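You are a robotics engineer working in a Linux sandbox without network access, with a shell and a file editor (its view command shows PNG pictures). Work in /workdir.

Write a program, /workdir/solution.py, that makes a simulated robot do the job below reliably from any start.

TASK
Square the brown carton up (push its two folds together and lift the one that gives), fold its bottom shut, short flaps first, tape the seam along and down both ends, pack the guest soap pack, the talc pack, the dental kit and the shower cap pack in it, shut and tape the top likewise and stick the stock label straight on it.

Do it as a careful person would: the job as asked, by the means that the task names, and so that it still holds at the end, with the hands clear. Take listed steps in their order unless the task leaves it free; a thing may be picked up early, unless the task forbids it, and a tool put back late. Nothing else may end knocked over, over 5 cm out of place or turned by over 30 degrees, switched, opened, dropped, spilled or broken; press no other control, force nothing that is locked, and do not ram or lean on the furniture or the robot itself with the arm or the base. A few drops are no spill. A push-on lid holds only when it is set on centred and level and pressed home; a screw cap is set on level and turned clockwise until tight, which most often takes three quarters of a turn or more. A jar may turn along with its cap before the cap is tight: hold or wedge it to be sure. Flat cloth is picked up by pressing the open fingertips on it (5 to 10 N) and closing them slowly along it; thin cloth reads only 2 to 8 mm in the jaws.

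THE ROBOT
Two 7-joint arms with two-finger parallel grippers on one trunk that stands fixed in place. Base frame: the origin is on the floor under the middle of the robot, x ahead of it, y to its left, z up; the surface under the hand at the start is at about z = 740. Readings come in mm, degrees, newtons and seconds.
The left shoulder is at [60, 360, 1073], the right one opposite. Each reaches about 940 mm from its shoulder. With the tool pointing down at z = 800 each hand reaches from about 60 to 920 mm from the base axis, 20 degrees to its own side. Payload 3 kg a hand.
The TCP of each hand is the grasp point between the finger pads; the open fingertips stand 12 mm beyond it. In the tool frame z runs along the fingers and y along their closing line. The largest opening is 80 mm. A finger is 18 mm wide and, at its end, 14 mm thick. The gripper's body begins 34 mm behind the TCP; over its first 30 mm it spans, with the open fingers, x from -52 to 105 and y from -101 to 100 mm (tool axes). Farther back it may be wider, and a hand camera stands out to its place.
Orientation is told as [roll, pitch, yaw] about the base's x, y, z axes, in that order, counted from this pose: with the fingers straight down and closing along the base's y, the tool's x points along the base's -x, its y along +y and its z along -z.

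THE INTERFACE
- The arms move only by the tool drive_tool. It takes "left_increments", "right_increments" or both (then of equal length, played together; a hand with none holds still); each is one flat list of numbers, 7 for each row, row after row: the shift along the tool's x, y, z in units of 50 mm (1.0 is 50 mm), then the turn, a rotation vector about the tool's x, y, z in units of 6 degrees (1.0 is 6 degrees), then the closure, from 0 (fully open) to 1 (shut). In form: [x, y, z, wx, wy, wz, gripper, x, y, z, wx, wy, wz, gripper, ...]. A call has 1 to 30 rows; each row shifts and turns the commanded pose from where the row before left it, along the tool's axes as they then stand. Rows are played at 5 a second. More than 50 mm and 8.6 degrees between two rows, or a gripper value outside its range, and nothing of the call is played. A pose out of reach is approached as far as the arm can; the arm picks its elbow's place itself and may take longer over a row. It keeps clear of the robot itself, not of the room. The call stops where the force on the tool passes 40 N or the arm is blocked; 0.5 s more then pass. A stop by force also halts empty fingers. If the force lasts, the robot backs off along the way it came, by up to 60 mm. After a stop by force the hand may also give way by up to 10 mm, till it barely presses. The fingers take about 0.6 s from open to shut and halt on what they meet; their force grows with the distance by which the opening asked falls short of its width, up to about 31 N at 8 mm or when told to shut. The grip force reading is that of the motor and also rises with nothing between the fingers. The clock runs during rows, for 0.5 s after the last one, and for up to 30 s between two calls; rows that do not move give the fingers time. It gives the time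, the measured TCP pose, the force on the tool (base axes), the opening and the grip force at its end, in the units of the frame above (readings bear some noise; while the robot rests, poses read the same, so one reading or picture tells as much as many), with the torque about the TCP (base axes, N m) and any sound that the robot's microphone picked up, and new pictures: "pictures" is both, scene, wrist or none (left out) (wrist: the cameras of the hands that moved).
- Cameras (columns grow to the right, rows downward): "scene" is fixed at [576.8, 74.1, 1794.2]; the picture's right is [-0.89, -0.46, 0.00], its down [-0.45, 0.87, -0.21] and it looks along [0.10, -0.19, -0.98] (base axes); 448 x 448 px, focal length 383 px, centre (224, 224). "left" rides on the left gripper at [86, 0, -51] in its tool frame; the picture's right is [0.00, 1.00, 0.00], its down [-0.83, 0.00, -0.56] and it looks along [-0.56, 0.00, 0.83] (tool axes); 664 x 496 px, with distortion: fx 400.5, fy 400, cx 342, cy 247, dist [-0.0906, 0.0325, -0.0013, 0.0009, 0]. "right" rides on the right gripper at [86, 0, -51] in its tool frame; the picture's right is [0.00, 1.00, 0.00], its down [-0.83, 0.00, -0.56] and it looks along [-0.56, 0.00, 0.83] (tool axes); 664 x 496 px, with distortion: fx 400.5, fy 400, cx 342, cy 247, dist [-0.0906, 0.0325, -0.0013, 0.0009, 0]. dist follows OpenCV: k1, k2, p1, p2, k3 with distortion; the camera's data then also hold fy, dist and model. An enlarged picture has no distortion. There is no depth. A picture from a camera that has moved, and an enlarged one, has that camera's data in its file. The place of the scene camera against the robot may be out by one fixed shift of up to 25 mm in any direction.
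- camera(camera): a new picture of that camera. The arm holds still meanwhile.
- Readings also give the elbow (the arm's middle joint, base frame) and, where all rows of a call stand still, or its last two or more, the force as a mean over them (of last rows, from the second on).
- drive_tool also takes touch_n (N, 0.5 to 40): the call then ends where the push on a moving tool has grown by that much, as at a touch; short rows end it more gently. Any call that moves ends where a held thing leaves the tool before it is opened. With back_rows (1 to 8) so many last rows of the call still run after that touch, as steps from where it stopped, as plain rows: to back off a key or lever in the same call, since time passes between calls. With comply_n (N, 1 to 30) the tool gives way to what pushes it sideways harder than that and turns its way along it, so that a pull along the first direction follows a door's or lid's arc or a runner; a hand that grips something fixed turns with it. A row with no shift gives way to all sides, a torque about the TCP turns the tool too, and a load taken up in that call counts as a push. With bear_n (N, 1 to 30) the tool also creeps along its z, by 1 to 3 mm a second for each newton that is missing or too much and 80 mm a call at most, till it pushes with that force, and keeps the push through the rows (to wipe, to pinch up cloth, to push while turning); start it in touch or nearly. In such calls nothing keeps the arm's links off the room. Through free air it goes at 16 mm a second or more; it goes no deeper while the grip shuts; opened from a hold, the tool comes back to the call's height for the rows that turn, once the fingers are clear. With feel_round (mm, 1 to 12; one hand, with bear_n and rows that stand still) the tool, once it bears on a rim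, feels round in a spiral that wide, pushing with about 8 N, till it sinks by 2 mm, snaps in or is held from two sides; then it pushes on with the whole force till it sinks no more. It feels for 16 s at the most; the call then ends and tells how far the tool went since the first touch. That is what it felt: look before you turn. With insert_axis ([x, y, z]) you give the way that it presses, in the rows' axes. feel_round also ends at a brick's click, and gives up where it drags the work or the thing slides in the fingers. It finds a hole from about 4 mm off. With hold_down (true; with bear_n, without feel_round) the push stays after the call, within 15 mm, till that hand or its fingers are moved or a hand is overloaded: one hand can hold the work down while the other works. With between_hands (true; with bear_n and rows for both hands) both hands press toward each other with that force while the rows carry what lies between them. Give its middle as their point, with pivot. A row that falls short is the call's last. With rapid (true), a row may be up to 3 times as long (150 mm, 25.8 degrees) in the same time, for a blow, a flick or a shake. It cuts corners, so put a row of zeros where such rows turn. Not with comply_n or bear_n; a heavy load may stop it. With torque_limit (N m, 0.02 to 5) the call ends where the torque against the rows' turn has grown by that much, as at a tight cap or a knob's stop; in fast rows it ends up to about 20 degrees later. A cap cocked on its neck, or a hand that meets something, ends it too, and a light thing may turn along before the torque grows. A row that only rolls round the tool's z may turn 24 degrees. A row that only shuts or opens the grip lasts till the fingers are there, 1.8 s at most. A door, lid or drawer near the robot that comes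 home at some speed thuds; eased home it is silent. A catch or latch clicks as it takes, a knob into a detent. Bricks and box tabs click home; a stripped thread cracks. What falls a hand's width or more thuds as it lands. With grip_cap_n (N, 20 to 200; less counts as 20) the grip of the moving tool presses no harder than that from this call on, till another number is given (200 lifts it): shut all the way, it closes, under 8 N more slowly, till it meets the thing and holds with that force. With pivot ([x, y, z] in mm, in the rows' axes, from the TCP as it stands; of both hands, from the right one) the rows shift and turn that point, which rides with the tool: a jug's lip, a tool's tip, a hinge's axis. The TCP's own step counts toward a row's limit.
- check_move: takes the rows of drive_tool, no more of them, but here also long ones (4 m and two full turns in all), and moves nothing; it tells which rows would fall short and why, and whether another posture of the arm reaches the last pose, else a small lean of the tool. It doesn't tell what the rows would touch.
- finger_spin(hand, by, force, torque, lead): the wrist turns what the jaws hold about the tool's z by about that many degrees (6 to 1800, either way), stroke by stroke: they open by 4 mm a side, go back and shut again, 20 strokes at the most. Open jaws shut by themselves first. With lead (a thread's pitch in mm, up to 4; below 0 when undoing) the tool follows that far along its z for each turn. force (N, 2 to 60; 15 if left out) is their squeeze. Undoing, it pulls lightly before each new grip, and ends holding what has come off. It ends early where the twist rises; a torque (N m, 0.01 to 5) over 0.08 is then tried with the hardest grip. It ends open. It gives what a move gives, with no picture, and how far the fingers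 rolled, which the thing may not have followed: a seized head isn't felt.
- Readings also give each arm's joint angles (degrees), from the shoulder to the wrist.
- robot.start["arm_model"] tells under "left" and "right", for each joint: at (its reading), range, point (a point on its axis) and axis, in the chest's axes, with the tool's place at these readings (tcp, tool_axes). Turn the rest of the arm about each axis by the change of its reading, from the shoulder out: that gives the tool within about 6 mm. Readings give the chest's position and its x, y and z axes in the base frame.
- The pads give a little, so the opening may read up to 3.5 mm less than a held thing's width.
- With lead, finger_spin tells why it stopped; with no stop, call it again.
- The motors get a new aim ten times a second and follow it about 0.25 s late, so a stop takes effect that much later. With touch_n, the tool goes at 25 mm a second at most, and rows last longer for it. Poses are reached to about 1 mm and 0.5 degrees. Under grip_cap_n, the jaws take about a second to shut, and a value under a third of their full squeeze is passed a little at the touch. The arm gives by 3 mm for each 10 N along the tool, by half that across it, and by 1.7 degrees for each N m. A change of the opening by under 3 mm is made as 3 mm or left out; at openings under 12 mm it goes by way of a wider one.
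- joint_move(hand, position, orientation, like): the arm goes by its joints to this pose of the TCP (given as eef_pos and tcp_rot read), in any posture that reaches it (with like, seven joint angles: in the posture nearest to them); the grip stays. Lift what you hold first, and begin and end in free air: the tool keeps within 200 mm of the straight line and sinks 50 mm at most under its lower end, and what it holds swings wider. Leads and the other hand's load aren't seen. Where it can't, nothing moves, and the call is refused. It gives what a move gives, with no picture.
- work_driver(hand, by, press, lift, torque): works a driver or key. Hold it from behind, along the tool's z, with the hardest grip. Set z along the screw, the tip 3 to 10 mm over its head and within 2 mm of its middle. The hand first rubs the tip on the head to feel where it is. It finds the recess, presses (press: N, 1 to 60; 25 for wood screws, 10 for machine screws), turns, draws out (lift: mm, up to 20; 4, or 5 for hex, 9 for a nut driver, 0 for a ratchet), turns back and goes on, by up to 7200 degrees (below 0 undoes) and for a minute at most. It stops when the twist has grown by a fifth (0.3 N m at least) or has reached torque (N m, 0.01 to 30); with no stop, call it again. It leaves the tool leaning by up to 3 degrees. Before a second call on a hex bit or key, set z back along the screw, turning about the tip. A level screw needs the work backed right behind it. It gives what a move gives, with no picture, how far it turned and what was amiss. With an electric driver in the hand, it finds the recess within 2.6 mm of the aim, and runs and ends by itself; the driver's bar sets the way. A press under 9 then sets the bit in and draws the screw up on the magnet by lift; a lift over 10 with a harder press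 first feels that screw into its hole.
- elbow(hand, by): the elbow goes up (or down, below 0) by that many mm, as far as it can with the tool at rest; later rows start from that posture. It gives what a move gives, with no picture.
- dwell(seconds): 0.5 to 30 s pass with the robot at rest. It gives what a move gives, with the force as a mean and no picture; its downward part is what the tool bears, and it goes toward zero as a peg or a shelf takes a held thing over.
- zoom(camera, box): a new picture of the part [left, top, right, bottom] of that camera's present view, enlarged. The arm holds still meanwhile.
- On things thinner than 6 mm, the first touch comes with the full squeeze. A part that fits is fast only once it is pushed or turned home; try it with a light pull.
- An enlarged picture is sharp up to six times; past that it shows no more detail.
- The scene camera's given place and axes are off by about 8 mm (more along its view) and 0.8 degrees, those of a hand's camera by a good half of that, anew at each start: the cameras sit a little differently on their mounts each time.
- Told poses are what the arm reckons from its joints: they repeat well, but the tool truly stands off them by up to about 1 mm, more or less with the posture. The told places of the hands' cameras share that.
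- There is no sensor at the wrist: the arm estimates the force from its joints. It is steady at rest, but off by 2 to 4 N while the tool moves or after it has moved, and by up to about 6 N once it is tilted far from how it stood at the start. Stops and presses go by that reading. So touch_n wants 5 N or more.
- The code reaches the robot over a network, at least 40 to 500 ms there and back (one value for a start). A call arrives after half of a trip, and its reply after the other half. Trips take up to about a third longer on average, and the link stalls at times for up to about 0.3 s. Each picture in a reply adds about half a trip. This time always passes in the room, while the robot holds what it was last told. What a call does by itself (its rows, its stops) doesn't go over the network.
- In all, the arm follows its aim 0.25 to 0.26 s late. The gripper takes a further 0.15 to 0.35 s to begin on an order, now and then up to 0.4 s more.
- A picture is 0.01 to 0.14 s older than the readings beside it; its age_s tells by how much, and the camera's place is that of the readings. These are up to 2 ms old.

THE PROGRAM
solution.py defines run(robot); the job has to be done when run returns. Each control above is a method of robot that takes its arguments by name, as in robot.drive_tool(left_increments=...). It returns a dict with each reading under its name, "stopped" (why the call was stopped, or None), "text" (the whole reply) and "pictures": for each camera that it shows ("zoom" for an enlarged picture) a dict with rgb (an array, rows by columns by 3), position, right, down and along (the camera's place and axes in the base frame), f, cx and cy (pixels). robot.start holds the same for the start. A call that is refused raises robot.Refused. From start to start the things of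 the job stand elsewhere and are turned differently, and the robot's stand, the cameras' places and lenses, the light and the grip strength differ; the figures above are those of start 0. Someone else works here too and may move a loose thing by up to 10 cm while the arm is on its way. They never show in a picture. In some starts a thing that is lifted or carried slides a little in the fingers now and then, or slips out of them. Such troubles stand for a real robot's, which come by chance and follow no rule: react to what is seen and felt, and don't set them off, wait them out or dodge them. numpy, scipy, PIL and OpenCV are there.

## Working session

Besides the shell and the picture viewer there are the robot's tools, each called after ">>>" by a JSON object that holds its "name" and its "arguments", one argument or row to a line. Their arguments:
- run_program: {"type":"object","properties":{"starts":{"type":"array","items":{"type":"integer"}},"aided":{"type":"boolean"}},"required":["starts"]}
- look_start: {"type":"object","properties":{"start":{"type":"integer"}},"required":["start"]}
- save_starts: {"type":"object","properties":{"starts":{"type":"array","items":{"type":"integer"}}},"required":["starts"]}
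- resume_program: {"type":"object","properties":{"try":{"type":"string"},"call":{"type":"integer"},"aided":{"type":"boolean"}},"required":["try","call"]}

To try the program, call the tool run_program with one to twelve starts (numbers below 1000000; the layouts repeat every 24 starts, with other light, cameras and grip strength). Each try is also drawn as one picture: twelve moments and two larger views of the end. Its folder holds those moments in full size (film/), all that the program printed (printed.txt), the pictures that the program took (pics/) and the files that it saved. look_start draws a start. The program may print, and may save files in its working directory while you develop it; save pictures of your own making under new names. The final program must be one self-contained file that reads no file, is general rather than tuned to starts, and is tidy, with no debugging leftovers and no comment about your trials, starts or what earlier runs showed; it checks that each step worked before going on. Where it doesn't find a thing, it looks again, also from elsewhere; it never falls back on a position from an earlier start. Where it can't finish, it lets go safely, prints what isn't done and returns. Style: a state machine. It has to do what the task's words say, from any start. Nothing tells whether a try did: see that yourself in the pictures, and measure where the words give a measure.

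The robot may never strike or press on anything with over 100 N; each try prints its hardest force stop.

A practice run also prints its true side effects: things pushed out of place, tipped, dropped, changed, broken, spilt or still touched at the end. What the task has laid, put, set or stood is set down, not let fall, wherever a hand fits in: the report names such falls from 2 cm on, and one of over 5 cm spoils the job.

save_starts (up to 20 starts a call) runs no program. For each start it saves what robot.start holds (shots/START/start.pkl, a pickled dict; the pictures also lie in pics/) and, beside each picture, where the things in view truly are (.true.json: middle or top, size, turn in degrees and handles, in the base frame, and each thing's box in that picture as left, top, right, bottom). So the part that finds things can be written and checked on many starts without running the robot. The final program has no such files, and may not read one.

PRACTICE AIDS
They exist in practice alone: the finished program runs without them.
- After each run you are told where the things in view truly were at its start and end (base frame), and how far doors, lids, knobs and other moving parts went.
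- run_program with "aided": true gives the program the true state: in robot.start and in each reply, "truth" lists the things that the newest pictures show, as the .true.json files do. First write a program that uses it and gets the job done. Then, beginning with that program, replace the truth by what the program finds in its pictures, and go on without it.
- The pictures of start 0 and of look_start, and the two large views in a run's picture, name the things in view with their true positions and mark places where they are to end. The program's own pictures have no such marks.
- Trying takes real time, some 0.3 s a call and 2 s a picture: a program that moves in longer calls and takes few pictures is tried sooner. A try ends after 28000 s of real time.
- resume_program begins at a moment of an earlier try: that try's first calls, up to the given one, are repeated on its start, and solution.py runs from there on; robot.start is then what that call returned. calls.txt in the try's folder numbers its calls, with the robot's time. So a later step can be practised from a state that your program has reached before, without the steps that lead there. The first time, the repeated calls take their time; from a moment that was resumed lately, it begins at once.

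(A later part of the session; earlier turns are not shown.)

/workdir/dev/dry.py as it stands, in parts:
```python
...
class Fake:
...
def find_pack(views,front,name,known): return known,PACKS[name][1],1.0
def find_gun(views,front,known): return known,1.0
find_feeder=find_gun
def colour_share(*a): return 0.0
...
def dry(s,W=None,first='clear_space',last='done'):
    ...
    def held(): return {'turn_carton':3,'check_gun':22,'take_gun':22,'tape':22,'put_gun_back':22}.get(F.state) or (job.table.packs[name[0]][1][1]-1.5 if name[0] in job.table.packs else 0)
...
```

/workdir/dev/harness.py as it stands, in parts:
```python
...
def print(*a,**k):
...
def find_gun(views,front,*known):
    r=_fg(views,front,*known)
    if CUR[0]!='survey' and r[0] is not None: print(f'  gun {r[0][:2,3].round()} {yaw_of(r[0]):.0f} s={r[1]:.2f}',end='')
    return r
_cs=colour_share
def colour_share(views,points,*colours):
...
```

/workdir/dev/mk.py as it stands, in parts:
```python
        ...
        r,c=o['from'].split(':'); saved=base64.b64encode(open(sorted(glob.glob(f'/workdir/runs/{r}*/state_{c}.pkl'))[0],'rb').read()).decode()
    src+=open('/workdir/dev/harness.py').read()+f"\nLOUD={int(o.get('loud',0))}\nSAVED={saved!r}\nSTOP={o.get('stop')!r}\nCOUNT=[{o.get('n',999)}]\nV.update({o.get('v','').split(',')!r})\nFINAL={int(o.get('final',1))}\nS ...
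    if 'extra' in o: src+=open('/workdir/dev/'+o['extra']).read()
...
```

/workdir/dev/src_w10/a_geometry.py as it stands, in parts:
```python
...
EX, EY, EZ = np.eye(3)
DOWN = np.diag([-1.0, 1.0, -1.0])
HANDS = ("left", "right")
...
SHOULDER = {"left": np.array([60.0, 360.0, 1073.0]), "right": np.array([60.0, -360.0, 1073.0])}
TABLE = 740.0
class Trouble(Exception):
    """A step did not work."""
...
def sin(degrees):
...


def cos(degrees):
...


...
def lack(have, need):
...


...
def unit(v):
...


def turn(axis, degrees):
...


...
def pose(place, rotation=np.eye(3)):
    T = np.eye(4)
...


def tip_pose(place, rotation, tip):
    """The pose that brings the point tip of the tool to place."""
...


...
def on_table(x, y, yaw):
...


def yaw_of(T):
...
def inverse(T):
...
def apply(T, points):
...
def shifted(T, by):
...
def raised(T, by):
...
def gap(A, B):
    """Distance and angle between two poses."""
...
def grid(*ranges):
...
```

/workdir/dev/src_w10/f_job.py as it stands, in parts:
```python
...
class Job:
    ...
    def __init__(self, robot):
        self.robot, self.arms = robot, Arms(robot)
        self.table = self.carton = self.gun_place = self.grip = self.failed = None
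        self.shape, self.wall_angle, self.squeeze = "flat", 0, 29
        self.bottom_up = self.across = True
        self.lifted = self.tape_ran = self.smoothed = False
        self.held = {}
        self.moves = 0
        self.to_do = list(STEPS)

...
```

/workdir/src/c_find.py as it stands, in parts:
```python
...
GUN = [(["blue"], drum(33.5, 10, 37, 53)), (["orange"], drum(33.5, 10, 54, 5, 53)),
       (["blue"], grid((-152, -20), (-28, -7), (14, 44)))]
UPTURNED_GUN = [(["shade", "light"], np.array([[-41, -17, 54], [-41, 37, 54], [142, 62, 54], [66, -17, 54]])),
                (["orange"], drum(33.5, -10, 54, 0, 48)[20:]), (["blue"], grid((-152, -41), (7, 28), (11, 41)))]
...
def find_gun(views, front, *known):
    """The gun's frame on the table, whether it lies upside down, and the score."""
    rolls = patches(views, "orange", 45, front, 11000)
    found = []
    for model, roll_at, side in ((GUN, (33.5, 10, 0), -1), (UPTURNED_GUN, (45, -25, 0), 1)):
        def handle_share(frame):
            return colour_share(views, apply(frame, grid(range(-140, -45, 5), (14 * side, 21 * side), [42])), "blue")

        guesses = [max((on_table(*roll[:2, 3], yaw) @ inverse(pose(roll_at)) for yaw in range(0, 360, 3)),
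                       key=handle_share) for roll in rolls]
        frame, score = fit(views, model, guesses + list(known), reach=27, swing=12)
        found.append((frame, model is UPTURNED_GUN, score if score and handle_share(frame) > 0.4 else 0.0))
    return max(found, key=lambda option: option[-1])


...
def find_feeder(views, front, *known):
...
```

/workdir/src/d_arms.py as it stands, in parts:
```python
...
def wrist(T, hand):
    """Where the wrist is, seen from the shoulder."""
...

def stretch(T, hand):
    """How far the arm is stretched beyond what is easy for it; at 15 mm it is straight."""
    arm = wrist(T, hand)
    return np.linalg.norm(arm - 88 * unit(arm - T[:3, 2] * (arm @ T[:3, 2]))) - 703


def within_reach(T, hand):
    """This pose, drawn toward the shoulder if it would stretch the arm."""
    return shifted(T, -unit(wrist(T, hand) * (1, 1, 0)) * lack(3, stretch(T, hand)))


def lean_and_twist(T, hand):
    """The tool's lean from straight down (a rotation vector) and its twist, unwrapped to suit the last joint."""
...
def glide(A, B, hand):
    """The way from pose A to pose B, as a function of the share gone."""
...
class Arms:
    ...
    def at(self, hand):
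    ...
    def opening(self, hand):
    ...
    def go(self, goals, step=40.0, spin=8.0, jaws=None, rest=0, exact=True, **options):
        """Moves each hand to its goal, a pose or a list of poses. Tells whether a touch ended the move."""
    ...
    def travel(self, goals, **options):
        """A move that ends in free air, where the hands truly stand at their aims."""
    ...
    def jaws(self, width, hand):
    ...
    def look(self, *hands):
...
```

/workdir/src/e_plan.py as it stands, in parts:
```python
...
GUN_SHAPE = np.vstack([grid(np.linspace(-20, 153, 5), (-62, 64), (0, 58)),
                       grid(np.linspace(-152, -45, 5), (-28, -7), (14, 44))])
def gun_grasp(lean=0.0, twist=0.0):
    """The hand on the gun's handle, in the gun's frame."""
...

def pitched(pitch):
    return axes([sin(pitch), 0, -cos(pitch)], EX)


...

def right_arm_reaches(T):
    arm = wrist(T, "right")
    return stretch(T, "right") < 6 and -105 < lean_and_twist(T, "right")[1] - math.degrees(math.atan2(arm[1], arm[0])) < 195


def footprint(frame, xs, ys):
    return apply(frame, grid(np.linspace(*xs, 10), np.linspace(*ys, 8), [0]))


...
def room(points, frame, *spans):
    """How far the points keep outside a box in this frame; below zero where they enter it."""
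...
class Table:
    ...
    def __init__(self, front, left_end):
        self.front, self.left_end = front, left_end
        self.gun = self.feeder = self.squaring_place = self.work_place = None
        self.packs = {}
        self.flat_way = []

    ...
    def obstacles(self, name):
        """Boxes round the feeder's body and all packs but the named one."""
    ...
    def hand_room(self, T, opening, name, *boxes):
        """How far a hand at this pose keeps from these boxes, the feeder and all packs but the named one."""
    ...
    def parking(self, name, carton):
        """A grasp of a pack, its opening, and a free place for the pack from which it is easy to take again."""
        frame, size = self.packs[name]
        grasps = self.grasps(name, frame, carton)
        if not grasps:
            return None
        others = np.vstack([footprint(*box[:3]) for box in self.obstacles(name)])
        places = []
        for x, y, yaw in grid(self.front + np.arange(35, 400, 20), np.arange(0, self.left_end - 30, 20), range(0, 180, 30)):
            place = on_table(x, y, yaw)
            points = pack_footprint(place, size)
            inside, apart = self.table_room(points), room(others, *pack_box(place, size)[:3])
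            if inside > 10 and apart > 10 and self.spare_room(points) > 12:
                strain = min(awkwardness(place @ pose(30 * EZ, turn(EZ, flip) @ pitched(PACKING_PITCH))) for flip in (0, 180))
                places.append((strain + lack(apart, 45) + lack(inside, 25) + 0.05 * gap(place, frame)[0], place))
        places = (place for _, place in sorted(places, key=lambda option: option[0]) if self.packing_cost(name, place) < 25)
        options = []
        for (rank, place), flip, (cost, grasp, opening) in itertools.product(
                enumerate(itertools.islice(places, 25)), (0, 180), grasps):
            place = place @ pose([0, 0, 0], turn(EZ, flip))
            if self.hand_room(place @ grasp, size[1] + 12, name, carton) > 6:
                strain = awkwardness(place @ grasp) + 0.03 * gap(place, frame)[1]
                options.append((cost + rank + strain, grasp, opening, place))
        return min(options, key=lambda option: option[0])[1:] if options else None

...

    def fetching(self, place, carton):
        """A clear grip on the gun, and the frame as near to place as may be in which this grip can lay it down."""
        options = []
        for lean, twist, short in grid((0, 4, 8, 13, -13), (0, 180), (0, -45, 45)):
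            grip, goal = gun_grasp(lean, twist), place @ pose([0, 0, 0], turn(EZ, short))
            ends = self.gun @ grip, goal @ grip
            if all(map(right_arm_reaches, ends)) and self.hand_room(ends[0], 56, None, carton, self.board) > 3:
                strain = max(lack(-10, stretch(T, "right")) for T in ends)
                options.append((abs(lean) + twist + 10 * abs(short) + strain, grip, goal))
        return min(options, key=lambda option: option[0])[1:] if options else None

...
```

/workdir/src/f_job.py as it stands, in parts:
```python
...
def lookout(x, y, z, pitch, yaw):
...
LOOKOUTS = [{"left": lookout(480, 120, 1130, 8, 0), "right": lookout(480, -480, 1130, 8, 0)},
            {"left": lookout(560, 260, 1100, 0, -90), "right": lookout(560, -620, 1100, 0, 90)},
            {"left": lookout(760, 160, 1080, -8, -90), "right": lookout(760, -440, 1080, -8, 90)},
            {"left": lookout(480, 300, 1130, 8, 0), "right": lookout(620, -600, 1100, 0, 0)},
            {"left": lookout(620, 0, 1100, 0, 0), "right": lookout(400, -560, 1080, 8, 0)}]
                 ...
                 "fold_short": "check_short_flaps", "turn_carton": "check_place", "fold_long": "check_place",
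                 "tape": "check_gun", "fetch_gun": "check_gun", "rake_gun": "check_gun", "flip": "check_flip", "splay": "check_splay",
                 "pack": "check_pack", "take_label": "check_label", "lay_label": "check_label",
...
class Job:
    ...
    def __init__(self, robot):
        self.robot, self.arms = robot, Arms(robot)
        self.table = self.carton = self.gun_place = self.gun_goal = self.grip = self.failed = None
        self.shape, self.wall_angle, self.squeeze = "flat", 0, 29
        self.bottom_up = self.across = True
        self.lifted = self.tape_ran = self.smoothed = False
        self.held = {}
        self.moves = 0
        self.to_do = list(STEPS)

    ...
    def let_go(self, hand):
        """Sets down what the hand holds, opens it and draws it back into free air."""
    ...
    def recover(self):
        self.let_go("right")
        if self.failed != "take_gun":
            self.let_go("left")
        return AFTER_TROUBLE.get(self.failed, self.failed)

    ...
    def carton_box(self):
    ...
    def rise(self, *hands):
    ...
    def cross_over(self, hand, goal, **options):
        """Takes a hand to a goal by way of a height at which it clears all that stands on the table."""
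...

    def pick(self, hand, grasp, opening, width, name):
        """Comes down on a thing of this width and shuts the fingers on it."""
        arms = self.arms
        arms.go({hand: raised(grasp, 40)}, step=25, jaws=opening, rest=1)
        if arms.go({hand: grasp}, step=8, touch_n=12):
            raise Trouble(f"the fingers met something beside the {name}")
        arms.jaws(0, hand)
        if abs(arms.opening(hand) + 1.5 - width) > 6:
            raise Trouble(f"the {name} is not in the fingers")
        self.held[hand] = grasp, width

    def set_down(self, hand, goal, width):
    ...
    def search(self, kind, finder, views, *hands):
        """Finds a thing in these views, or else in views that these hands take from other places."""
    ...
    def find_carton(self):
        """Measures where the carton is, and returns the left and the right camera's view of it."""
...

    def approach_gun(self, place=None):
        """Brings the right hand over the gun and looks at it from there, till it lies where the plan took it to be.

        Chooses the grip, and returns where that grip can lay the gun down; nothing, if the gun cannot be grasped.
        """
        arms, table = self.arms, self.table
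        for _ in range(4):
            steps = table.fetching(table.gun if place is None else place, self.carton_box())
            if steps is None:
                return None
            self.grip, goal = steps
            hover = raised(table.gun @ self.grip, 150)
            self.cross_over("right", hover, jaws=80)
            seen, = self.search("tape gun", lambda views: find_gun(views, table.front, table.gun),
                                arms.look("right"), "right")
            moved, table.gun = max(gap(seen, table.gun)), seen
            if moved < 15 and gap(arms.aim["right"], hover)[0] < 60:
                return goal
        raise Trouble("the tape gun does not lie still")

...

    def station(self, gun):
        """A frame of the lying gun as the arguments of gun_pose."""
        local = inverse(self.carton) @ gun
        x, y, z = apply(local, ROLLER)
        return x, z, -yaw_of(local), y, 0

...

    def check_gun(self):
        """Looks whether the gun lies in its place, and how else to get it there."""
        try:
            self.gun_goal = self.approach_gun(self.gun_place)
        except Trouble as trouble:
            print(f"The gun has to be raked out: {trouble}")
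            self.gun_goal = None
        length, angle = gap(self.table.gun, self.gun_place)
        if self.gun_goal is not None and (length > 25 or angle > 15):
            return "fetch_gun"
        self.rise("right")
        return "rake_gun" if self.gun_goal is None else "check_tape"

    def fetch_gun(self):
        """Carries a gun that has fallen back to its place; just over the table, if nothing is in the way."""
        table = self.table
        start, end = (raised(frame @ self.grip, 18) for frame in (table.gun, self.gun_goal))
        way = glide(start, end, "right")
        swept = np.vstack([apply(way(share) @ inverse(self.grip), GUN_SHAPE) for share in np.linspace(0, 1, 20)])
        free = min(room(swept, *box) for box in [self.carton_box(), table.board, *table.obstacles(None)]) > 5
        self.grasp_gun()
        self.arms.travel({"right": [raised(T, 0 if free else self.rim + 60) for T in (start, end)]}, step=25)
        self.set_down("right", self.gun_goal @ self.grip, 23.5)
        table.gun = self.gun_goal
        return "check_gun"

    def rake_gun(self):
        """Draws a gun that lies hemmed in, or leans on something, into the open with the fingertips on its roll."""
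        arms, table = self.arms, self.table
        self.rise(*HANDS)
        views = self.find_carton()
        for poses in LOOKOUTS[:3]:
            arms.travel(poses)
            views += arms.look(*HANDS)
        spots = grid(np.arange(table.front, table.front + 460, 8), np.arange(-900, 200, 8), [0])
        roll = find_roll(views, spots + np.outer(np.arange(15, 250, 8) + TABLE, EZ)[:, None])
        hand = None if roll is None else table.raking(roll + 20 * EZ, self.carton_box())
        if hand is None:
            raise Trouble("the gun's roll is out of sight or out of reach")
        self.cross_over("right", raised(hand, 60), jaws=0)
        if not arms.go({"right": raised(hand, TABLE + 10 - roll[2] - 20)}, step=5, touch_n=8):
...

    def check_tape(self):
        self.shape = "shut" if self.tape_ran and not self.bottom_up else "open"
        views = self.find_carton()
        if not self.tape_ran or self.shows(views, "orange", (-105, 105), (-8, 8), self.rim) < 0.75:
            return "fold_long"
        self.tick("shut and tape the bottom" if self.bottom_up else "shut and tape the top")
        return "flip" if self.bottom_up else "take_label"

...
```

```bash
cd /workdir; python3 - <<'E'
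p='src/c_find.py'; s=open(p).read()
s=s.replace('''    for model, roll_at, side in ((GUN, (33.5, 10, 0), -1), (UPTURNED_GUN, (45, -25, 0), 1)):''','''    for model, roll_at, side, dullness in ((GUN, (33.5, 10, 0), -1, 0), (UPTURNED_GUN, (45, -25, 0), 1, 0.1)):''')
s=s.replace('''score if score and handle_share(frame) > 0.4 else 0.0))''','''score + dullness if score and handle_share(frame) > 0.4 else 0.0))''')
open(p,'w').write(s)

p='src/d_arms.py'; s=open(p).read()
old=s[s.index('def stretch('):s.index('def within_reach(')]
new='''def forearm_end(T, hand):
    """Where the forearm ends, beside the wrist, seen from the shoulder."""
    arm = wrist(T, hand)
    return arm - 88 * unit(arm - T[:3, 2] * (arm @ T[:3, 2]))


def stretch(T, hand):
    """How far the arm is stretched beyond what is easy for it; at 15 mm it is straight."""
    return np.linalg.norm(forearm_end(T, hand)) - 703


'''
s=s.replace(old,new)
open(p,'w').write(s)

p='src/e_plan.py'; s=open(p).read()
s=s.replace('''def pitched(''','''def rearing(angle, y, lean, twist, lift=0.0):
    """The hand at the end of the handle, when the gun is raised on its nose by this angle; in the lying gun's frame."""
    place = [150 - 288 * cos(angle) + 29 * sin(angle), y, 288 * sin(angle) + 28 * cos(angle) + lift]
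    return pose(place, turn(EY, -lean * angle / 60) @ turn(EZ, twist) @ DOWN)


def pitched(''',1)
old=s[s.index('def right_arm_reaches('):s.index('def footprint(')]
new='''def right_arm_reaches(T):
    arm = wrist(T, "right")
    last_joint = lean_and_twist(T, "right")[1] - math.degrees(math.atan2(arm[1], arm[0]))
    return stretch(T, "right") < 6 and np.linalg.norm(arm) > 300 and -105 < last_joint < 195


'''
s=s.replace(old,new)
s=s.replace('''        self.packs = {}
''','''        self.gun_upturned = False
        self.packs = {}
''')
old=s[s.index('    def fetching('):]
new='''    def right_hand_room(self, T, opening, carton):
        """How far the right hand at this pose, and its forearm, keep from all but the gun; below zero out of reach."""
        forearm = SHOULDER["right"] + np.outer((1, 0.8, 0.6), forearm_end(T, "right")) + np.outer((0, 40, 80), EZ)
        clear = min(self.hand_room(T, opening, None, carton, self.board), room(forearm, *carton) - 95)
        return clear if right_arm_reaches(T) else -1.0

    def gun_room(self, frames, carton):
        points = np.vstack([apply(frame, GUN_SHAPE) for frame in frames])
        return min(room(points, *box) for box in [carton, self.board, *self.obstacles(None)])

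    def fetching(self, place, carton):
        """A clear grip on the gun, and the frame as near to place as may be in which this grip can lay it down."""
        options = []
        for lean, twist, short in grid((0, 4, 8, 13, -13), (0, 180), (0, -45, 45)):
            grip, goal = gun_grasp(lean, twist), place @ pose([0, 0, 0], turn(EZ, short))
            if self.right_hand_room(self.gun @ grip, 56, carton) > 3 and right_arm_reaches(goal @ grip):
                strain = max(lack(-10, stretch(frame @ grip, "right")) for frame in (self.gun, goal))
                options.append((abs(lean) + twist + 10 * abs(short) + strain, grip, goal))
        return cheapest(options)

    def turning_over(self, place, carton):
        """For a gun that lies upside down: the ways of the hand that raise it, swing it over and lay it down there."""
        options = []
        for lean, twist, short in grid((6, 33, 60), (0, 180), (0, -45, 45, -90, 90)):
            goal = place @ pose([0, 0, 0], turn(EZ, short))
            up = [self.gun @ rearing(angle, 17.5, lean, twist) for angle in range(0, 61, 5)]
            down = [goal @ rearing(angle, -17.5, 66 - lean, twist + 180) for angle in range(60, -1, -5)]
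            over = [raised(up[-1], 45), raised(down[0], 45), down[0]]
            if min(self.right_hand_room(T, 56, carton) for T in up[::4] + over + down[::4]) > 3:
                options.append((abs(short) + abs(lean - 33) + gap(*over[:2])[1], up, over, down))
        return cheapest(options)

    def raking(self, point, carton):
        """A clear pose of the right hand with its fingertips at this point."""
        options = []
        for forward, leftward, twist in grid((0, 12, 24, 36), (0, 15, 30), range(0, 360, 45)):
            T = tip_pose(point, turn(EY, -forward) @ turn(EX, leftward) @ turn(EZ, twist) @ DOWN, [0, 0, 12.5])
            if (clear := self.right_hand_room(T, 0, carton)) > 0:
                options.append((10 * lack(clear, 15) + forward + leftward, T))
        return cheapest(options)
'''
s=s.replace(old,new)
s=s.replace("return min(options, key=lambda option: option[0])[1:] if options else None","return cheapest(options)")
s=s.replace('''def footprint(''','''def cheapest(options):
    """Of options that begin with their cost, the rest of the cheapest; or nothing."""
    return min(options, key=lambda option: option[0])[1:] if options else None


def footprint(''',1)
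open(p,'w').write(s)

p='src/f_job.py'; s=open(p).read()
old=s[s.index('    def approach_gun('):s.index('    def station(self')]
new='''    def look_at_gun(self):
        """Brings the right hand over the gun and looks at it from there, till it lies where it was taken to be."""
        arms, table = self.arms, self.table
        for _ in range(4):
            hover = lookout(table.gun[0, 3] - 50, table.gun[1, 3], TABLE + 250, 0, 0)
            self.cross_over("right", hover, jaws=80)
            hover = arms.aim["right"]
            seen, table.gun_upturned = self.search(
                "tape gun", lambda views: find_gun(views, table.front, table.gun), arms.look("right"), "right")
            moved, table.gun = gap(seen, table.gun)[0], seen
            if moved < 60 and arms.aim["right"] is hover:
                return

    def grasp_gun(self, grasp, width=0):
        self.arms.travel({"right": raised(grasp, 200)})
        self.pick("right", grasp, 56, 23.5, "gun's handle", width)

    def take_gun(self):
        table, rested, self.tape_ran = self.table, self.table.gun, False
        self.look_at_gun()
        steps = table.fetching(table.gun, self.carton_box())
        if table.gun_upturned or steps is None or gap(steps[0], gun_grasp())[1] > 90:
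            raise Trouble("the tape gun cannot be taken as it lies")
        if max(gap(table.gun, rested)) > 15:
            self.gun_place = table.gun
        self.grip = steps[0]
        self.grasp_gun(table.gun @ self.grip)
        return "tape"

'''
s=s.replace(old,new)
old=s[s.index('    def check_gun(self)'):s.index('    def check_tape(self)')]
new='''    def check_gun(self):
        """Looks whether the gun lies in its place, and if not, how to get it there."""
        table = self.table
        try:
            self.look_at_gun()
        except Trouble:
            return "rake_gun"
        length, angle = gap(table.gun, self.gun_place)
        if length < 25 and angle < 15 and not table.gun_upturned:
            return "check_tape"
        if table.gun_room([table.gun], self.carton_box()) < 5:
            return "rake_gun"
        return "turn_gun_over" if table.gun_upturned else "fetch_gun"

    def fetch_gun(self):
        """Carries a gun that has fallen back to its place; just over the table, if nothing is in the way."""
        table = self.table
        steps = table.fetching(self.gun_place, self.carton_box())
        if steps is None:
            return "rake_gun"
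        grip, goal = steps
        start, end = table.gun @ grip, goal @ grip
        way = glide(start, end, "right")
        free = table.gun_room([way(share) @ inverse(grip) for share in np.linspace(0, 1, 20)], self.carton_box()) > 5
        self.grasp_gun(start)
        self.arms.travel({"right": [raised(T, 18 if free else self.rim + 70) for T in (start, end)]}, step=25)
        self.set_down("right", end, 23.5)
        table.gun = goal
        return "check_gun"

    def turn_gun_over(self):
        """Turns the gun end over end by its handle, which pivots in a light grip while the nose rests on the table."""
        arms, table = self.arms, self.table
        steps = table.turning_over(self.gun_place, self.carton_box())
        if steps is None:
            return "rake_gun"
        up, over, down = steps
        self.grasp_gun(up[0], 19.5)
        arms.go({"right": up}, step=20)
        arms.jaws(0, "right")
        table.gun = self.gun_place
        arms.go({"right": over[:2]}, step=20, spin=6, exact=False)
        arms.go({"right": over[2]}, step=8)
        arms.jaws(19.5, "right")
        arms.go({"right": down}, step=20)
        arms.jaws(56, "right")
        del self.held["right"]
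        arms.travel({"right": raised(down[-1], 100)})
        return "check_gun"

    def rake_gun(self):
        """Draws a gun that lies hemmed in, or leans on something, into the open with the fingertips on its roll."""
        arms, table = self.arms, self.table
        self.rise(*HANDS)
        views = self.find_carton()
        for poses in LOOKOUTS[:3]:
            arms.travel(poses)
            views += arms.look(*HANDS)
        spots = grid(np.arange(table.front, table.front + 520, 8), np.arange(-900, 200, 8), [0])
        roll = find_roll(views, spots + np.outer(np.arange(15, 250, 8) + TABLE, EZ)[:, None])
        steps = None if roll is None else table.raking(roll + 20 * EZ, self.carton_box())
        if steps is None:
            raise Trouble("the gun's roll is out of sight or out of reach")
        self.cross_over("right", raised(steps[0], 60), jaws=0)
        if not arms.go({"right": raised(steps[0], TABLE - 10 - roll[2])}, step=5, touch_n=8):
            raise Trouble("the fingers have missed the gun's roll")
        side = self.carton[1, 3]
        spots = [(roll[0], min(roll[1], side - 260)), (table.front + 130, max(-700, min(roll[1] - 120, side - 400)))]
        way = [shifted(arms.aim["right"], (x - roll[0], y - roll[1], 0)) for x, y in spots]
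        arms.go({"right": way}, step=10, exact=False, bear_n=9)
        arms.aim["right"] = arms.at("right")
        self.rise("right")
        table.gun = on_table(*spots[1], -90)
        return "check_gun"

'''
s=s.replace(old,new)
s=s.replace('''    def pick(self, hand, grasp, opening, width, name):
        """Comes down on a thing of this width and shuts the fingers on it."""''','''    def pick(self, hand, grasp, opening, width, name, shut_to=0):
        """Comes down on a thing of this width and shuts the fingers on it."""''')
s=s.replace('''        arms.jaws(0, hand)
        if abs(arms.opening(hand) + 1.5 - width) > 6:''','''        arms.jaws(shut_to, hand)
        if abs(arms.opening(hand) + 1.5 - width) > 6:''')
s=s.replace('def grasp_gun(self, grasp, width=0):','def grasp_gun(self, grasp, shut_to=0):').replace('''"gun's handle", width)''','''"gun's handle", shut_to)''')
s=s.replace('''"tape": "check_gun", "fetch_gun": "check_gun", "rake_gun": "check_gun",''','''"take_gun": "check_gun", "tape": "check_gun", "fetch_gun": "check_gun", "rake_gun": "check_gun",
                 "turn_gun_over": "check_gun",''')
s=s.replace('''        if self.failed != "take_gun":
            self.let_go("left")
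''','''        self.let_go("left")
''')
s=s.replace("self.gun_place = self.gun_goal = self.grip","self.gun_place = self.grip")
open(p,'w').write(s)
p='dev/dry.py'; s=open(p).read()
s=s.replace("def find_gun(views,front,known): return known,1.0\nfind_feeder=find_gun","def find_gun(views,front,known): return known,False,1.0\ndef find_feeder(views,front,known): return known,1.0")
open(p,'w').write(s)
p='dev/harness.py'; s=open(p).read()
s=s.replace("{yaw_of(r[0]):.0f} s={r[1]:.2f}',end='')\n    return r\n_cs","{yaw_of(r[0]):.0f}{\"U\"*r[1]} s={r[2]:.2f}',end='')\n    return r\n_cs")
s+='''
_fr=find_roll
def find_roll(views,spots):
    r=_fr(views,spots); print(' roll',r,end=''); return r
'''
open(p,'w').write(s)
E
grep -n "let_go" -A14 src/f_job.py | sed -n 1,40p
```

```text
76:    def let_go(self, hand):
77-        """Sets down what the hand holds, opens it and draws it back into free air."""
78-        arms = self.arms
79-        arms.aim = {each: arms.at(each) if each == hand else arms.aim[each] for each in HANDS}
80-        if self.lifted:
81-            self.lifted = False
82-            arms.go({each: raised(arms.aim[each], -110) for each in HANDS}, step=5, touch_n=8)
83-        if hand in self.held and arms.opening(hand) > 12:
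84-            arms.travel({hand: raised(arms.aim[hand], max(110, TABLE + 240 - arms.aim[hand][2, 3]))}, step=15)
85-            self.cross_over(hand, raised(self.held[hand][0], 40))
86-            self.set_down(hand, *self.held[hand])
87-        self.held.pop(hand, None)
88-        arms.jaws(min(80, arms.opening(hand) + 12), hand)
89-        arms.travel({hand: arms.aim[hand] @ pose(-20 * EZ)}, step=8)
90-        self.rise(hand)
--
93:        self.let_go("right")
94:        self.let_go("left")
95-        return AFTER_TROUBLE.get(self.failed, self.failed)
96-
97-    def give_up(self):
98-        for hand in reversed(HANDS):
99-            with contextlib.suppress(Trouble, self.robot.Refused):
100:                self.let_go(hand)
101-        print("Not done:", "; ".join(self.to_do))
102-        return "done"
103-
104-    # ------------------------------------------------------------ moves that several steps share
105-
106-    @property
107-    def rim(self):
108-        return 179 if self.bottom_up else 105
109-
110-    def side_hinges(self, across):
111-        """How far from the middle, and how high, the upper flaps on the left and right are hinged."""
112-        return (112, self.rim - 6) if across else (77, self.rim - 2)
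113-
114-    def carton_box(self):
```

```bash
cd /workdir; wc -l src/*.py; cat src/a_geometry.py src/b_view.py
```

```text
  113 src/a_geometry.py
  153 src/b_view.py
  169 src/c_find.py
  155 src/d_arms.py
  274 src/e_plan.py
  899 src/f_job.py
 1763 total
"""Squares a flat carton, tapes its bottom, packs it, tapes its top and labels it, with two arms."""
import collections
import contextlib
import itertools
import math

import cv2
import numpy as np
from scipy.optimize import least_squares
from scipy.spatial.transform import Rotation

EX, EY, EZ = np.eye(3)
DOWN = np.diag([-1.0, 1.0, -1.0])
HANDS = ("left", "right")
SIDE = {"left": 1, "right": -1}
SHOULDER = {"left": np.array([60.0, 360.0, 1073.0]), "right": np.array([60.0, -360.0, 1073.0])}
TABLE = 740.0


class Trouble(Exception):
    """A step did not work."""


# ---------------------------------------------------------------- geometry

def sin(degrees):
    return np.sin(np.radians(degrees))


def cos(degrees):
    return np.cos(np.radians(degrees))


def wrap(degrees, period=360):
    return (degrees + period / 2) % period - period / 2


def lack(have, need):
    return max(0.0, need - have)


def listed(thing):
    return thing if isinstance(thing, list) else [thing]


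def unit(v):
    return np.asarray(v, float) / np.linalg.norm(v)


def turn(axis, degrees):
    return Rotation.from_rotvec(unit(axis) * math.radians(degrees)).as_matrix()


def axes(z, x):
    """Tool axes with the fingers along z and the camera's side as near to x as may be."""
    z = unit(z)
    x = unit(np.asarray(x, float) - z * np.dot(z, x))
    return np.column_stack([x, np.cross(z, x), z])


def pose(place, rotation=np.eye(3)):
    T = np.eye(4)
    T[:3, :3], T[:3, 3] = rotation, place
    return T


def tip_pose(place, rotation, tip):
    """The pose that brings the point tip of the tool to place."""
    return pose(np.asarray(place, float) - rotation @ tip, rotation)


def inward(hand, lean, camera):
    """Tool axes that lean from the hand's own side toward the middle."""
    return axes([0, -SIDE[hand] * sin(lean), -cos(lean)], camera)


def on_table(x, y, yaw):
    return pose([x, y, TABLE], turn(EZ, yaw))


def yaw_of(T):
    return math.degrees(math.atan2(T[1, 0], T[0, 0]))


def inverse(T):
    return pose(-T[:3, :3].T @ T[:3, 3], T[:3, :3].T)


def apply(T, points):
    return np.asarray(points, float) @ T[:3, :3].T + T[:3, 3]


def shifted(T, by):
    return pose(T[:3, 3] + by, T[:3, :3])


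def raised(T, by):
    return shifted(T, by * EZ)


def gap(A, B):
    """Distance and angle between two poses."""
    return (np.linalg.norm(A[:3, 3] - B[:3, 3]),
            math.degrees(Rotation.from_matrix(A[:3, :3].T @ B[:3, :3]).magnitude()))


def blend(A, B, share):
    twist = Rotation.from_matrix(A[:3, :3].T @ B[:3, :3]).as_rotvec()
    return pose(A[:3, 3] + share * (B[:3, 3] - A[:3, 3]), A[:3, :3] @ Rotation.from_rotvec(twist * share).as_matrix())


def grid(*ranges):
    return np.array(list(itertools.product(*ranges)), float)


# ---------------------------------------------------------------- pictures

CAMERA_AT = np.array([86.0, 0.0, -51.0])
CAMERA_AXES = np.array([EY, unit([-0.83, 0, -0.56]), unit([-0.56, 0, 0.83])])
TONE = np.array([[1, -1, 0], [0, -1, 1], [0, 0.3, 0]], np.float32)
COLOURS = {name: np.array(tone) for name, tone in {
    "light": (0, 0, 0.02), "shade": (0, 0, -0.16), "white": (-0.05, 0.16, 0.05), "dark": (0, 0.24, -0.27),
    "card": (0.14, -0.11, -0.14), "orange": (0.32, -0.45, -0.14), "yellow": (0.09, -0.8, 0),
    "green": (-0.58, -0.26, -0.06), "blue": (-0.5, 0.55, -0.13), "pink": (0.3, 0.3, -0.05)}.items()}
PAD = np.array([[9, 39.6, 10.1], [9, 49.0, 10.0], [9, 48.9, -5.3], [-9, 48.9, -5.0], [-9, 40.8, -4.8]])
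PADS_IN_VIEW = np.array([0.0, 38.0, 92.0])


class Edges:
    """The edges of a model, cut into pieces of three points each."""

    def __init__(self, segments, piece=20.0):
        points, ways = [], []
        for a, b in np.asarray(segments, float):
            count = max(1, round(np.linalg.norm(b - a) / piece))
            shares = (np.arange(3 * count) + 0.5) / (3 * count)
            points += list(a + np.outer(shares, b - a))
            ways += [unit(b - a)] * (3 * count)
        self.points, self.ways = np.array(points), np.array(ways)


class View:
    """A picture of a hand's camera.

    Its tone is red over green, blue over green and brightness, as logarithms, counted from the table's tone.
    """

    def __init__(self, picture, mount=np.eye(4), table=0.0, opening=None):
        told = pose(picture["position"], np.column_stack([picture[k] for k in ("right", "down", "along")]))
        self.pose = told @ mount
        self.place = self.pose[:3, 3]
        self.focus = np.array([picture["f"], picture["fy"]])
        self.centre = np.array([picture["cx"], picture["cy"]]) - 0.5
        self.distortion = picture["dist"]
        light = np.log(cv2.GaussianBlur(picture["rgb"].astype(np.float32), (0, 0), 0.8) + 12)
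        self.tone = light @ TONE.T - np.float32(table)
        self.clear = np.ones(light.shape[:2], np.float32)
        self.smooth = {}
        if opening is not None:
            self.hide_fingers(told @ inverse(pose(CAMERA_AT, CAMERA_AXES.T)), opening)

    def hide_fingers(self, tool, opening):
        for side in (-1, 1):
            corners = [[x, side * (opening / 2 + y), z] for x in (-12, 12)
                       for y, z in ((-2, 14), (16, 14), (-2, -10), (19, -10), (10, -40), (36, -40))]
            self.hide(apply(tool, corners))

    def hide(self, points):
        """Leaves out what lies behind the hull of these points."""
        outline = cv2.convexHull(np.round(self.project(points)).clip(-5000, 5000).astype(np.int32))
        cv2.fillConvexPoly(self.clear, outline, 0.0)

    def project(self, points):
        local = (np.asarray(points, float) - self.place) @ self.pose[:3, :3]
        depth = np.maximum(local[..., 2], 5.0)
        x, y = local[..., 0] / depth, local[..., 1] / depth
        k1, k2, p1, p2, k3 = self.distortion
        r = np.minimum(x * x + y * y, 2.0)
        gain = 1 + r * (k1 + r * (k2 + r * k3))
        return np.stack([x * gain + 2 * p1 * x * y + p2 * (r + 2 * x * x),
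                         y * gain + 2 * p2 * x * y + p1 * (r + 2 * y * y)], -1) * self.focus + self.centre

    @staticmethod
    def sample(image, pixels):
        """The image at these pixels (rows by columns by 2); zero outside it."""
        return cv2.remap(image, pixels.astype(np.float32), None, cv2.INTER_LINEAR)

    def tones(self, points):
        """The tone at these points (rows by columns by 3), and whether they are in view."""
        pixels = self.project(points)
        return self.sample(self.tone, pixels), self.sample(self.clear, pixels) > 0.99

    def steps(self, points, ways, width):
        """For each piece of each of several placed models: the step in tone across it, and whether it is in view."""
        if width not in self.smooth:
            self.smooth[width] = cv2.GaussianBlur(self.tone, (0, 0), width / 2)
        pixels = self.project(points)
        along = self.project(points + ways) - pixels
        across = along[..., ::-1] * (width, -width) / (np.linalg.norm(along, axis=-1, keepdims=True) + 1e-9)
        step = self.sample(self.smooth[width], pixels + across) - self.sample(self.smooth[width], pixels - across)
        seen = np.minimum(self.sample(self.clear, pixels + across), self.sample(self.clear, pixels - across))
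        return (step.reshape(len(points), -1, 3, 3).mean(axis=2),
                seen.reshape(len(points), -1, 3).min(axis=2) > 0.99)


def find_mount(pictures):
    """How a hand's camera truly sits against its told place, from the pads of the open fingers in its pictures."""
    local = dict(position=CAMERA_AT, right=CAMERA_AXES[0], down=CAMERA_AXES[1], along=CAMERA_AXES[2])
    views = [View({**picture, **local}) for picture in pictures]
    mirrored = (PAD * (1, -1, 1))[::-1]
    edges = Edges([pair for pad in (PAD, mirrored) for pair in zip(pad, pad[1:])], piece=6)
    points, ways = (edges.points - CAMERA_AT) @ CAMERA_AXES.T, edges.ways @ CAMERA_AXES.T
    best = np.zeros(4)
    stages = [(14, 24, 21, 0, 7), (3, 6, 9, 0, 4), (1.2, 3, 7, 0.6, 3)] + [(0.4, 1.2, 5, 0.3, 1.5)] * 3
    for reach, depth, count, roll, width in stages:
        span = np.linspace(-1, 1, count)
        tries = best + grid(reach * span, reach * span, depth * span, np.unique(np.linspace(-roll, roll, 5)))
        rolls = Rotation.from_euler("z", tries[:, 3:], degrees=True).as_matrix()
        placed = (points - tries[:, None, :3]) @ rolls @ CAMERA_AXES + CAMERA_AT
        score = sum(np.tanh(6 * view.steps(placed, ways @ rolls @ CAMERA_AXES, width)[0][..., 2]).mean(axis=1)
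                    for view in views)
        best = tries[np.argmax(score)]
    return pose(best[:3], turn(EZ, best[3]))


def find_table_tone(views):
    """The tone of the bare table where it is well lit: its hue is the commonest there, but for the carton's."""
    strip = grid(range(600, 780, 10), range(-750, 320, 10), [TABLE])[None]
    tones = np.concatenate([tone[seen] for tone, seen in (view.tones(strip) for view in views)])

    def like(hue, within=0.05):
        return np.linalg.norm(tones[:, :2] - hue, axis=1) < within

    hue = max(tones[::5, :2], key=lambda hue: like(hue).sum() - 4 * like(hue - COLOURS["card"][:2]).sum())
    bare = tones[like(hue, 0.09)]
    low, high = np.percentile(bare[:, 2], (30, 80))
    return np.median(bare[(bare[:, 2] >= low) & (bare[:, 2] <= high)], axis=0)


def find_table_edge(views, start, way, breadth):
    """How far from start, along way, the table begins; or the view begins, if the table's edge is out of it."""
    depths = np.arange(0, 360, 3)
    points = start + depths[:, None, None] * way + np.outer(np.arange(0, breadth, 10), np.cross(EZ, way))
    tones, seen = zip(*(view.tones(points) for view in views))
    light = np.ma.array(np.array(tones)[..., 2], mask=~np.array(seen)).mean(axis=0)
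    rise = np.ma.median(light[4:] - light[:-4], axis=1)
    return float(depths[2 + rise.argmax()] if rise.max() > 0.06 else depths[np.argmax(light.count(axis=1) > 0)])


def find_squint(sightings):
    """The turn of a camera about the finger pads that makes its sightings of things from two sides agree.

    A sighting is a pair of a view and the place of the thing in it.
    """
    def turned(angles):
        return tip_pose(PADS_IN_VIEW, Rotation.from_euler("xy", angles, degrees=True).as_matrix(), PADS_IN_VIEW)

    def place(view, seen_at, angles):
        camera = view.pose @ turned(angles)
        ray = camera[:3, :3] @ apply(inverse(view.pose), seen_at)
        return (camera[:3, 3] + ray * (seen_at[2] - camera[2, 3]) / ray[2])[:2]

    def misses(angles):
        return np.concatenate([place(*one, angles) - place(*other, angles) for one, other in sightings] + [angles])

    return turned(least_squares(misses, np.zeros(2), loss="soft_l1", f_scale=2).x)
```

```bash
cd /workdir; cat src/c_find.py
```

```text
# ---------------------------------------------------------------- finding things

PACKS = {"talc pack": ("green", (88, 48, 34)), "guest soap pack": ("yellow", (84, 54, 32)),
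         "shower cap pack": ("pink", (70, 50, 28)), "dental kit": ("blue", (125, 36, 28))}


def block(length, width, height):
    return grid((-length / 2, length / 2), (-width / 2, width / 2), (0, height))


def drum(x, y, radius, *heights):
    return np.array([[x + radius * cos(a), y + radius * sin(a), z] for a in range(0, 360, 20) for z in heights])


# A model is a list of convex parts: the colours along a part's outline, and its corners in the thing's frame.
FLAT_CARTON = [(["card"], np.vstack([grid((-127, 127), [107], (0, 7)), grid((-127, 127), [-257], (4, 11))]))]
WALL_ANGLES = (0, 12, 24, 36, 48, 60, 72, 90)
GUN = [(["blue"], drum(33.5, 10, 37, 53)), (["orange"], drum(33.5, 10, 54, 5, 53)),
       (["blue"], grid((-152, -20), (-28, -7), (14, 44)))]
UPTURNED_GUN = [(["shade", "light"], np.array([[-41, -17, 54], [-41, 37, 54], [142, 62, 54], [66, -17, 54]])),
                (["orange"], drum(33.5, -10, 54, 0, 48)[20:]), (["blue"], grid((-152, -41), (7, 28), (11, 41)))]
FEEDER = [(["light"], grid((-57, 57), (-38, 38), [75])), (["dark"], grid((-28, 82), (-59, 59), (0, 74)))]


def pack_model(name, size):
    return [([PACKS[name][0], "white"], block(*size))]


def tube_model(angle):
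    """The carton on its side, with its short walls raised by this angle."""
    bottom = grid((-127, 127), (-113, 113), [0])
    top = bottom + [0, -150 * cos(angle), 7 + 150 * sin(angle)]
    return [(["card"], np.vstack([bottom, top]))] if angle else FLAT_CARTON


def nearest_colour(tones):
    distances = [((tones - tone) ** 2).sum(axis=-1) for tone in COLOURS.values()]
    return np.array(list(COLOURS))[np.argmin(distances, axis=0)]


def colour_share(views, points, *colours):
    """The share of these points that show one of the colours, in the view in which it is largest."""
    return max(np.mean(seen & np.isin(nearest_colour(tones), colours))
               for tones, seen in (view.tones(points[None]) for view in views))


def patches(views, colour, height, front, area):
    """The largest patches of a colour on a level plane above the table: for each, the frame of its rectangle."""
    xs, ys = np.arange(front - 30, 1020, 3), np.arange(-900, 520, 3)
    points = grid(xs, [0], [TABLE + height])[:, None] + np.outer(ys, EY)
    found = []
    for view in views:
        tones, seen = view.tones(points)
        mask = np.uint8(seen & (nearest_colour(cv2.blur(tones, (3, 3))) == colour))
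        mask = cv2.morphologyEx(mask, cv2.MORPH_OPEN, np.ones((3, 3)))
        mask = cv2.morphologyEx(mask, cv2.MORPH_CLOSE, np.ones((7, 7)))
        for outline in cv2.findContours(mask, cv2.RETR_EXTERNAL, cv2.CHAIN_APPROX_SIMPLE)[0]:
            share = 9 * cv2.contourArea(outline) / area
            corners = cv2.boxPoints(cv2.minAreaRect(outline))[:, ::-1] * 3 + (xs[0], ys[0])
            long_side = max(corners[1] - corners[0], corners[2] - corners[1], key=np.linalg.norm)
            if 0.2 < share < 4:
                yaw = math.degrees(math.atan2(long_side[1], long_side[0]))
                found.append((abs(math.log(share)), on_table(*corners.mean(axis=0), yaw)))
    kept = []
    for _, frame in sorted(found, key=lambda item: item[0]):
        if all(gap(frame, other)[0] > 25 for other in kept):
            kept.append(frame)
    return kept[:4]


def outline(view, corners, frame, open_top):
    """The edges that bound a convex part in a view; of an open-topped part only those that reach the table."""
    order = cv2.convexHull(view.project(apply(frame, corners)).astype(np.float32), returnPoints=False).ravel()
    segments = zip(corners[order], corners[np.roll(order, -1)])
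    return Edges([(a, b) for a, b in segments if not open_top or min(a[2], b[2]) < 1])


def rate(views, model, frame, shifts, size, open_top):
    """How well the model's outlines lie on edges in the views, for several small shifts and turns of its frame."""
    rotations = frame[:3, :3] @ Rotation.from_euler("z", shifts[:, 2:], degrees=True).as_matrix()
    places = frame[:3, 3] + shifts[:, :2] @ frame[:3, :2].T
    total, count = np.zeros(len(shifts)), np.zeros(len(shifts))
    for view in views:
        width = max(1.5, round(0.8 * size * view.focus[0] / np.linalg.norm(view.place - frame[:3, 3])))
        for colours, corners in model:
            edges = outline(view, corners, frame, open_top)
            step, seen = view.steps(edges.points @ rotations.transpose(0, 2, 1) + places[:, None],
                                    edges.ways @ rotations.transpose(0, 2, 1), width)
            fitting = np.tanh(np.max([-step @ unit(COLOURS[colour]) for colour in colours], axis=0) / 0.1)
            strength = np.tanh(np.linalg.norm(step, axis=-1) / 0.15)
            total += (seen * (fitting + strength) / 2).sum(axis=1)
            count += seen.sum(axis=1)
    return total / (count + 4)


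def fit(views, model, guesses, reach=15.0, swing=12.0, open_top=False):
    """The frame near one of the guesses in which the model suits the views best, and its score from 0 to 1."""
    radius = np.linalg.norm(np.vstack([corners for _, corners in model])[:, :2], axis=1).max()
    size, frames, score = min(12.0, reach / 3), guesses, 0.0
    while frames and size > 0.4:
        span, angle = np.arange(-reach, reach + 0.01, size), math.degrees(size / radius)
        shifts = grid(span, span, np.linspace(-swing, swing, 2 * math.ceil(swing / angle) + 1))
        scores = np.array([rate(views, model, frame, shifts, size, open_top) for frame in frames])
        which, best = np.unravel_index(scores.argmax(), scores.shape)
        frames, score = [frames[which] @ pose([*shifts[best, :2], 0], turn(EZ, shifts[best, 2]))], scores.max()
        size, reach, swing = size / 2, size * 1.5, angle * 1.5
    return (frames[0] if frames else None), score


def find_pack(views, front, name, *known):
    """A pack's frame, its size as it lies, and the score."""
    colour, (length, width, height) = PACKS[name]
    best = None, None, 0.0
    for size in ((length, width, height), (length, height, width), (width, height, length)):
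        guesses = patches(views, colour, size[2] * 0.7, front, size[0] * size[1])
        frame, score = fit(views, pack_model(name, size), guesses + list(known), swing=20)
        if score > best[2] + 0.03:
            best = frame, size, score
    return best


def find_flat_carton(views, front, *known):
    guesses = [on_table(*frame[:2, 3], wrap(yaw_of(frame) + 90, 180)) @ pose(75 * EY)
               for frame in patches(views, "card", 8, front, 364 * 254)]
    return fit(views, FLAT_CARTON, guesses + list(known), reach=36)


def find_gun(views, front, *known):
    """The gun's frame on the table, whether it lies upside down, and the score."""
    rolls = patches(views, "orange", 45, front, 11000)
    found = []
    for model, roll_at, side, dullness in ((GUN, (33.5, 10, 0), -1, 0), (UPTURNED_GUN, (45, -25, 0), 1, 0.1)):
        def handle_share(frame):
            return colour_share(views, apply(frame, grid(range(-140, -45, 5), (14 * side, 21 * side), [42])), "blue")

        guesses = [max((on_table(*roll[:2, 3], yaw) @ inverse(pose(roll_at)) for yaw in range(0, 360, 3)),
                       key=handle_share) for roll in rolls]
        frame, score = fit(views, model, guesses + list(known), reach=27, swing=12)
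        found.append((frame, model is UPTURNED_GUN, score + dullness if score and handle_share(frame) > 0.4 else 0.0))
    return max(found, key=lambda option: option[-1])


def find_roll(views, spots):
    """The middle of the gun's roll, however the gun lies: among these spots, where most views show its colour."""
    votes = sum(seen & (nearest_colour(tones) == "orange") for tones, seen in (view.tones(spots) for view in views))
    likely = spots[(votes >= 2) & (votes >= np.sort(votes, axis=None)[-40])]
    if not len(likely):
        return None
    near = np.linalg.norm(likely[:, None] - likely[::len(likely) // 300 + 1], axis=2) < 80
    return likely[near[:, near.sum(axis=0).argmax()]].mean(axis=0)


def find_feeder(views, front, *known):
    guesses = [on_table(*frame[:2, 3], yaw) @ pose(-27 * EX)
               for frame in patches(views, "dark", 55, front, 14000) for yaw in range(-60, 61, 30)]
    return fit(views, FEEDER, guesses + list(known), reach=36, swing=16)


def sightings(views, models):
    """Of the things that both of two views show well: where each view has them."""
    pairs = []
    for model, frame in models:
        middle = np.vstack([corners for _, corners in model]).mean(axis=0)
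        fits = [fit([view], model, [frame], 9, 3) for view in views]
        if all(score > 0.5 for _, score in fits):
            pairs.append([(view, apply(seen, middle)) for view, (seen, _) in zip(views, fits)])
    return pairs
```

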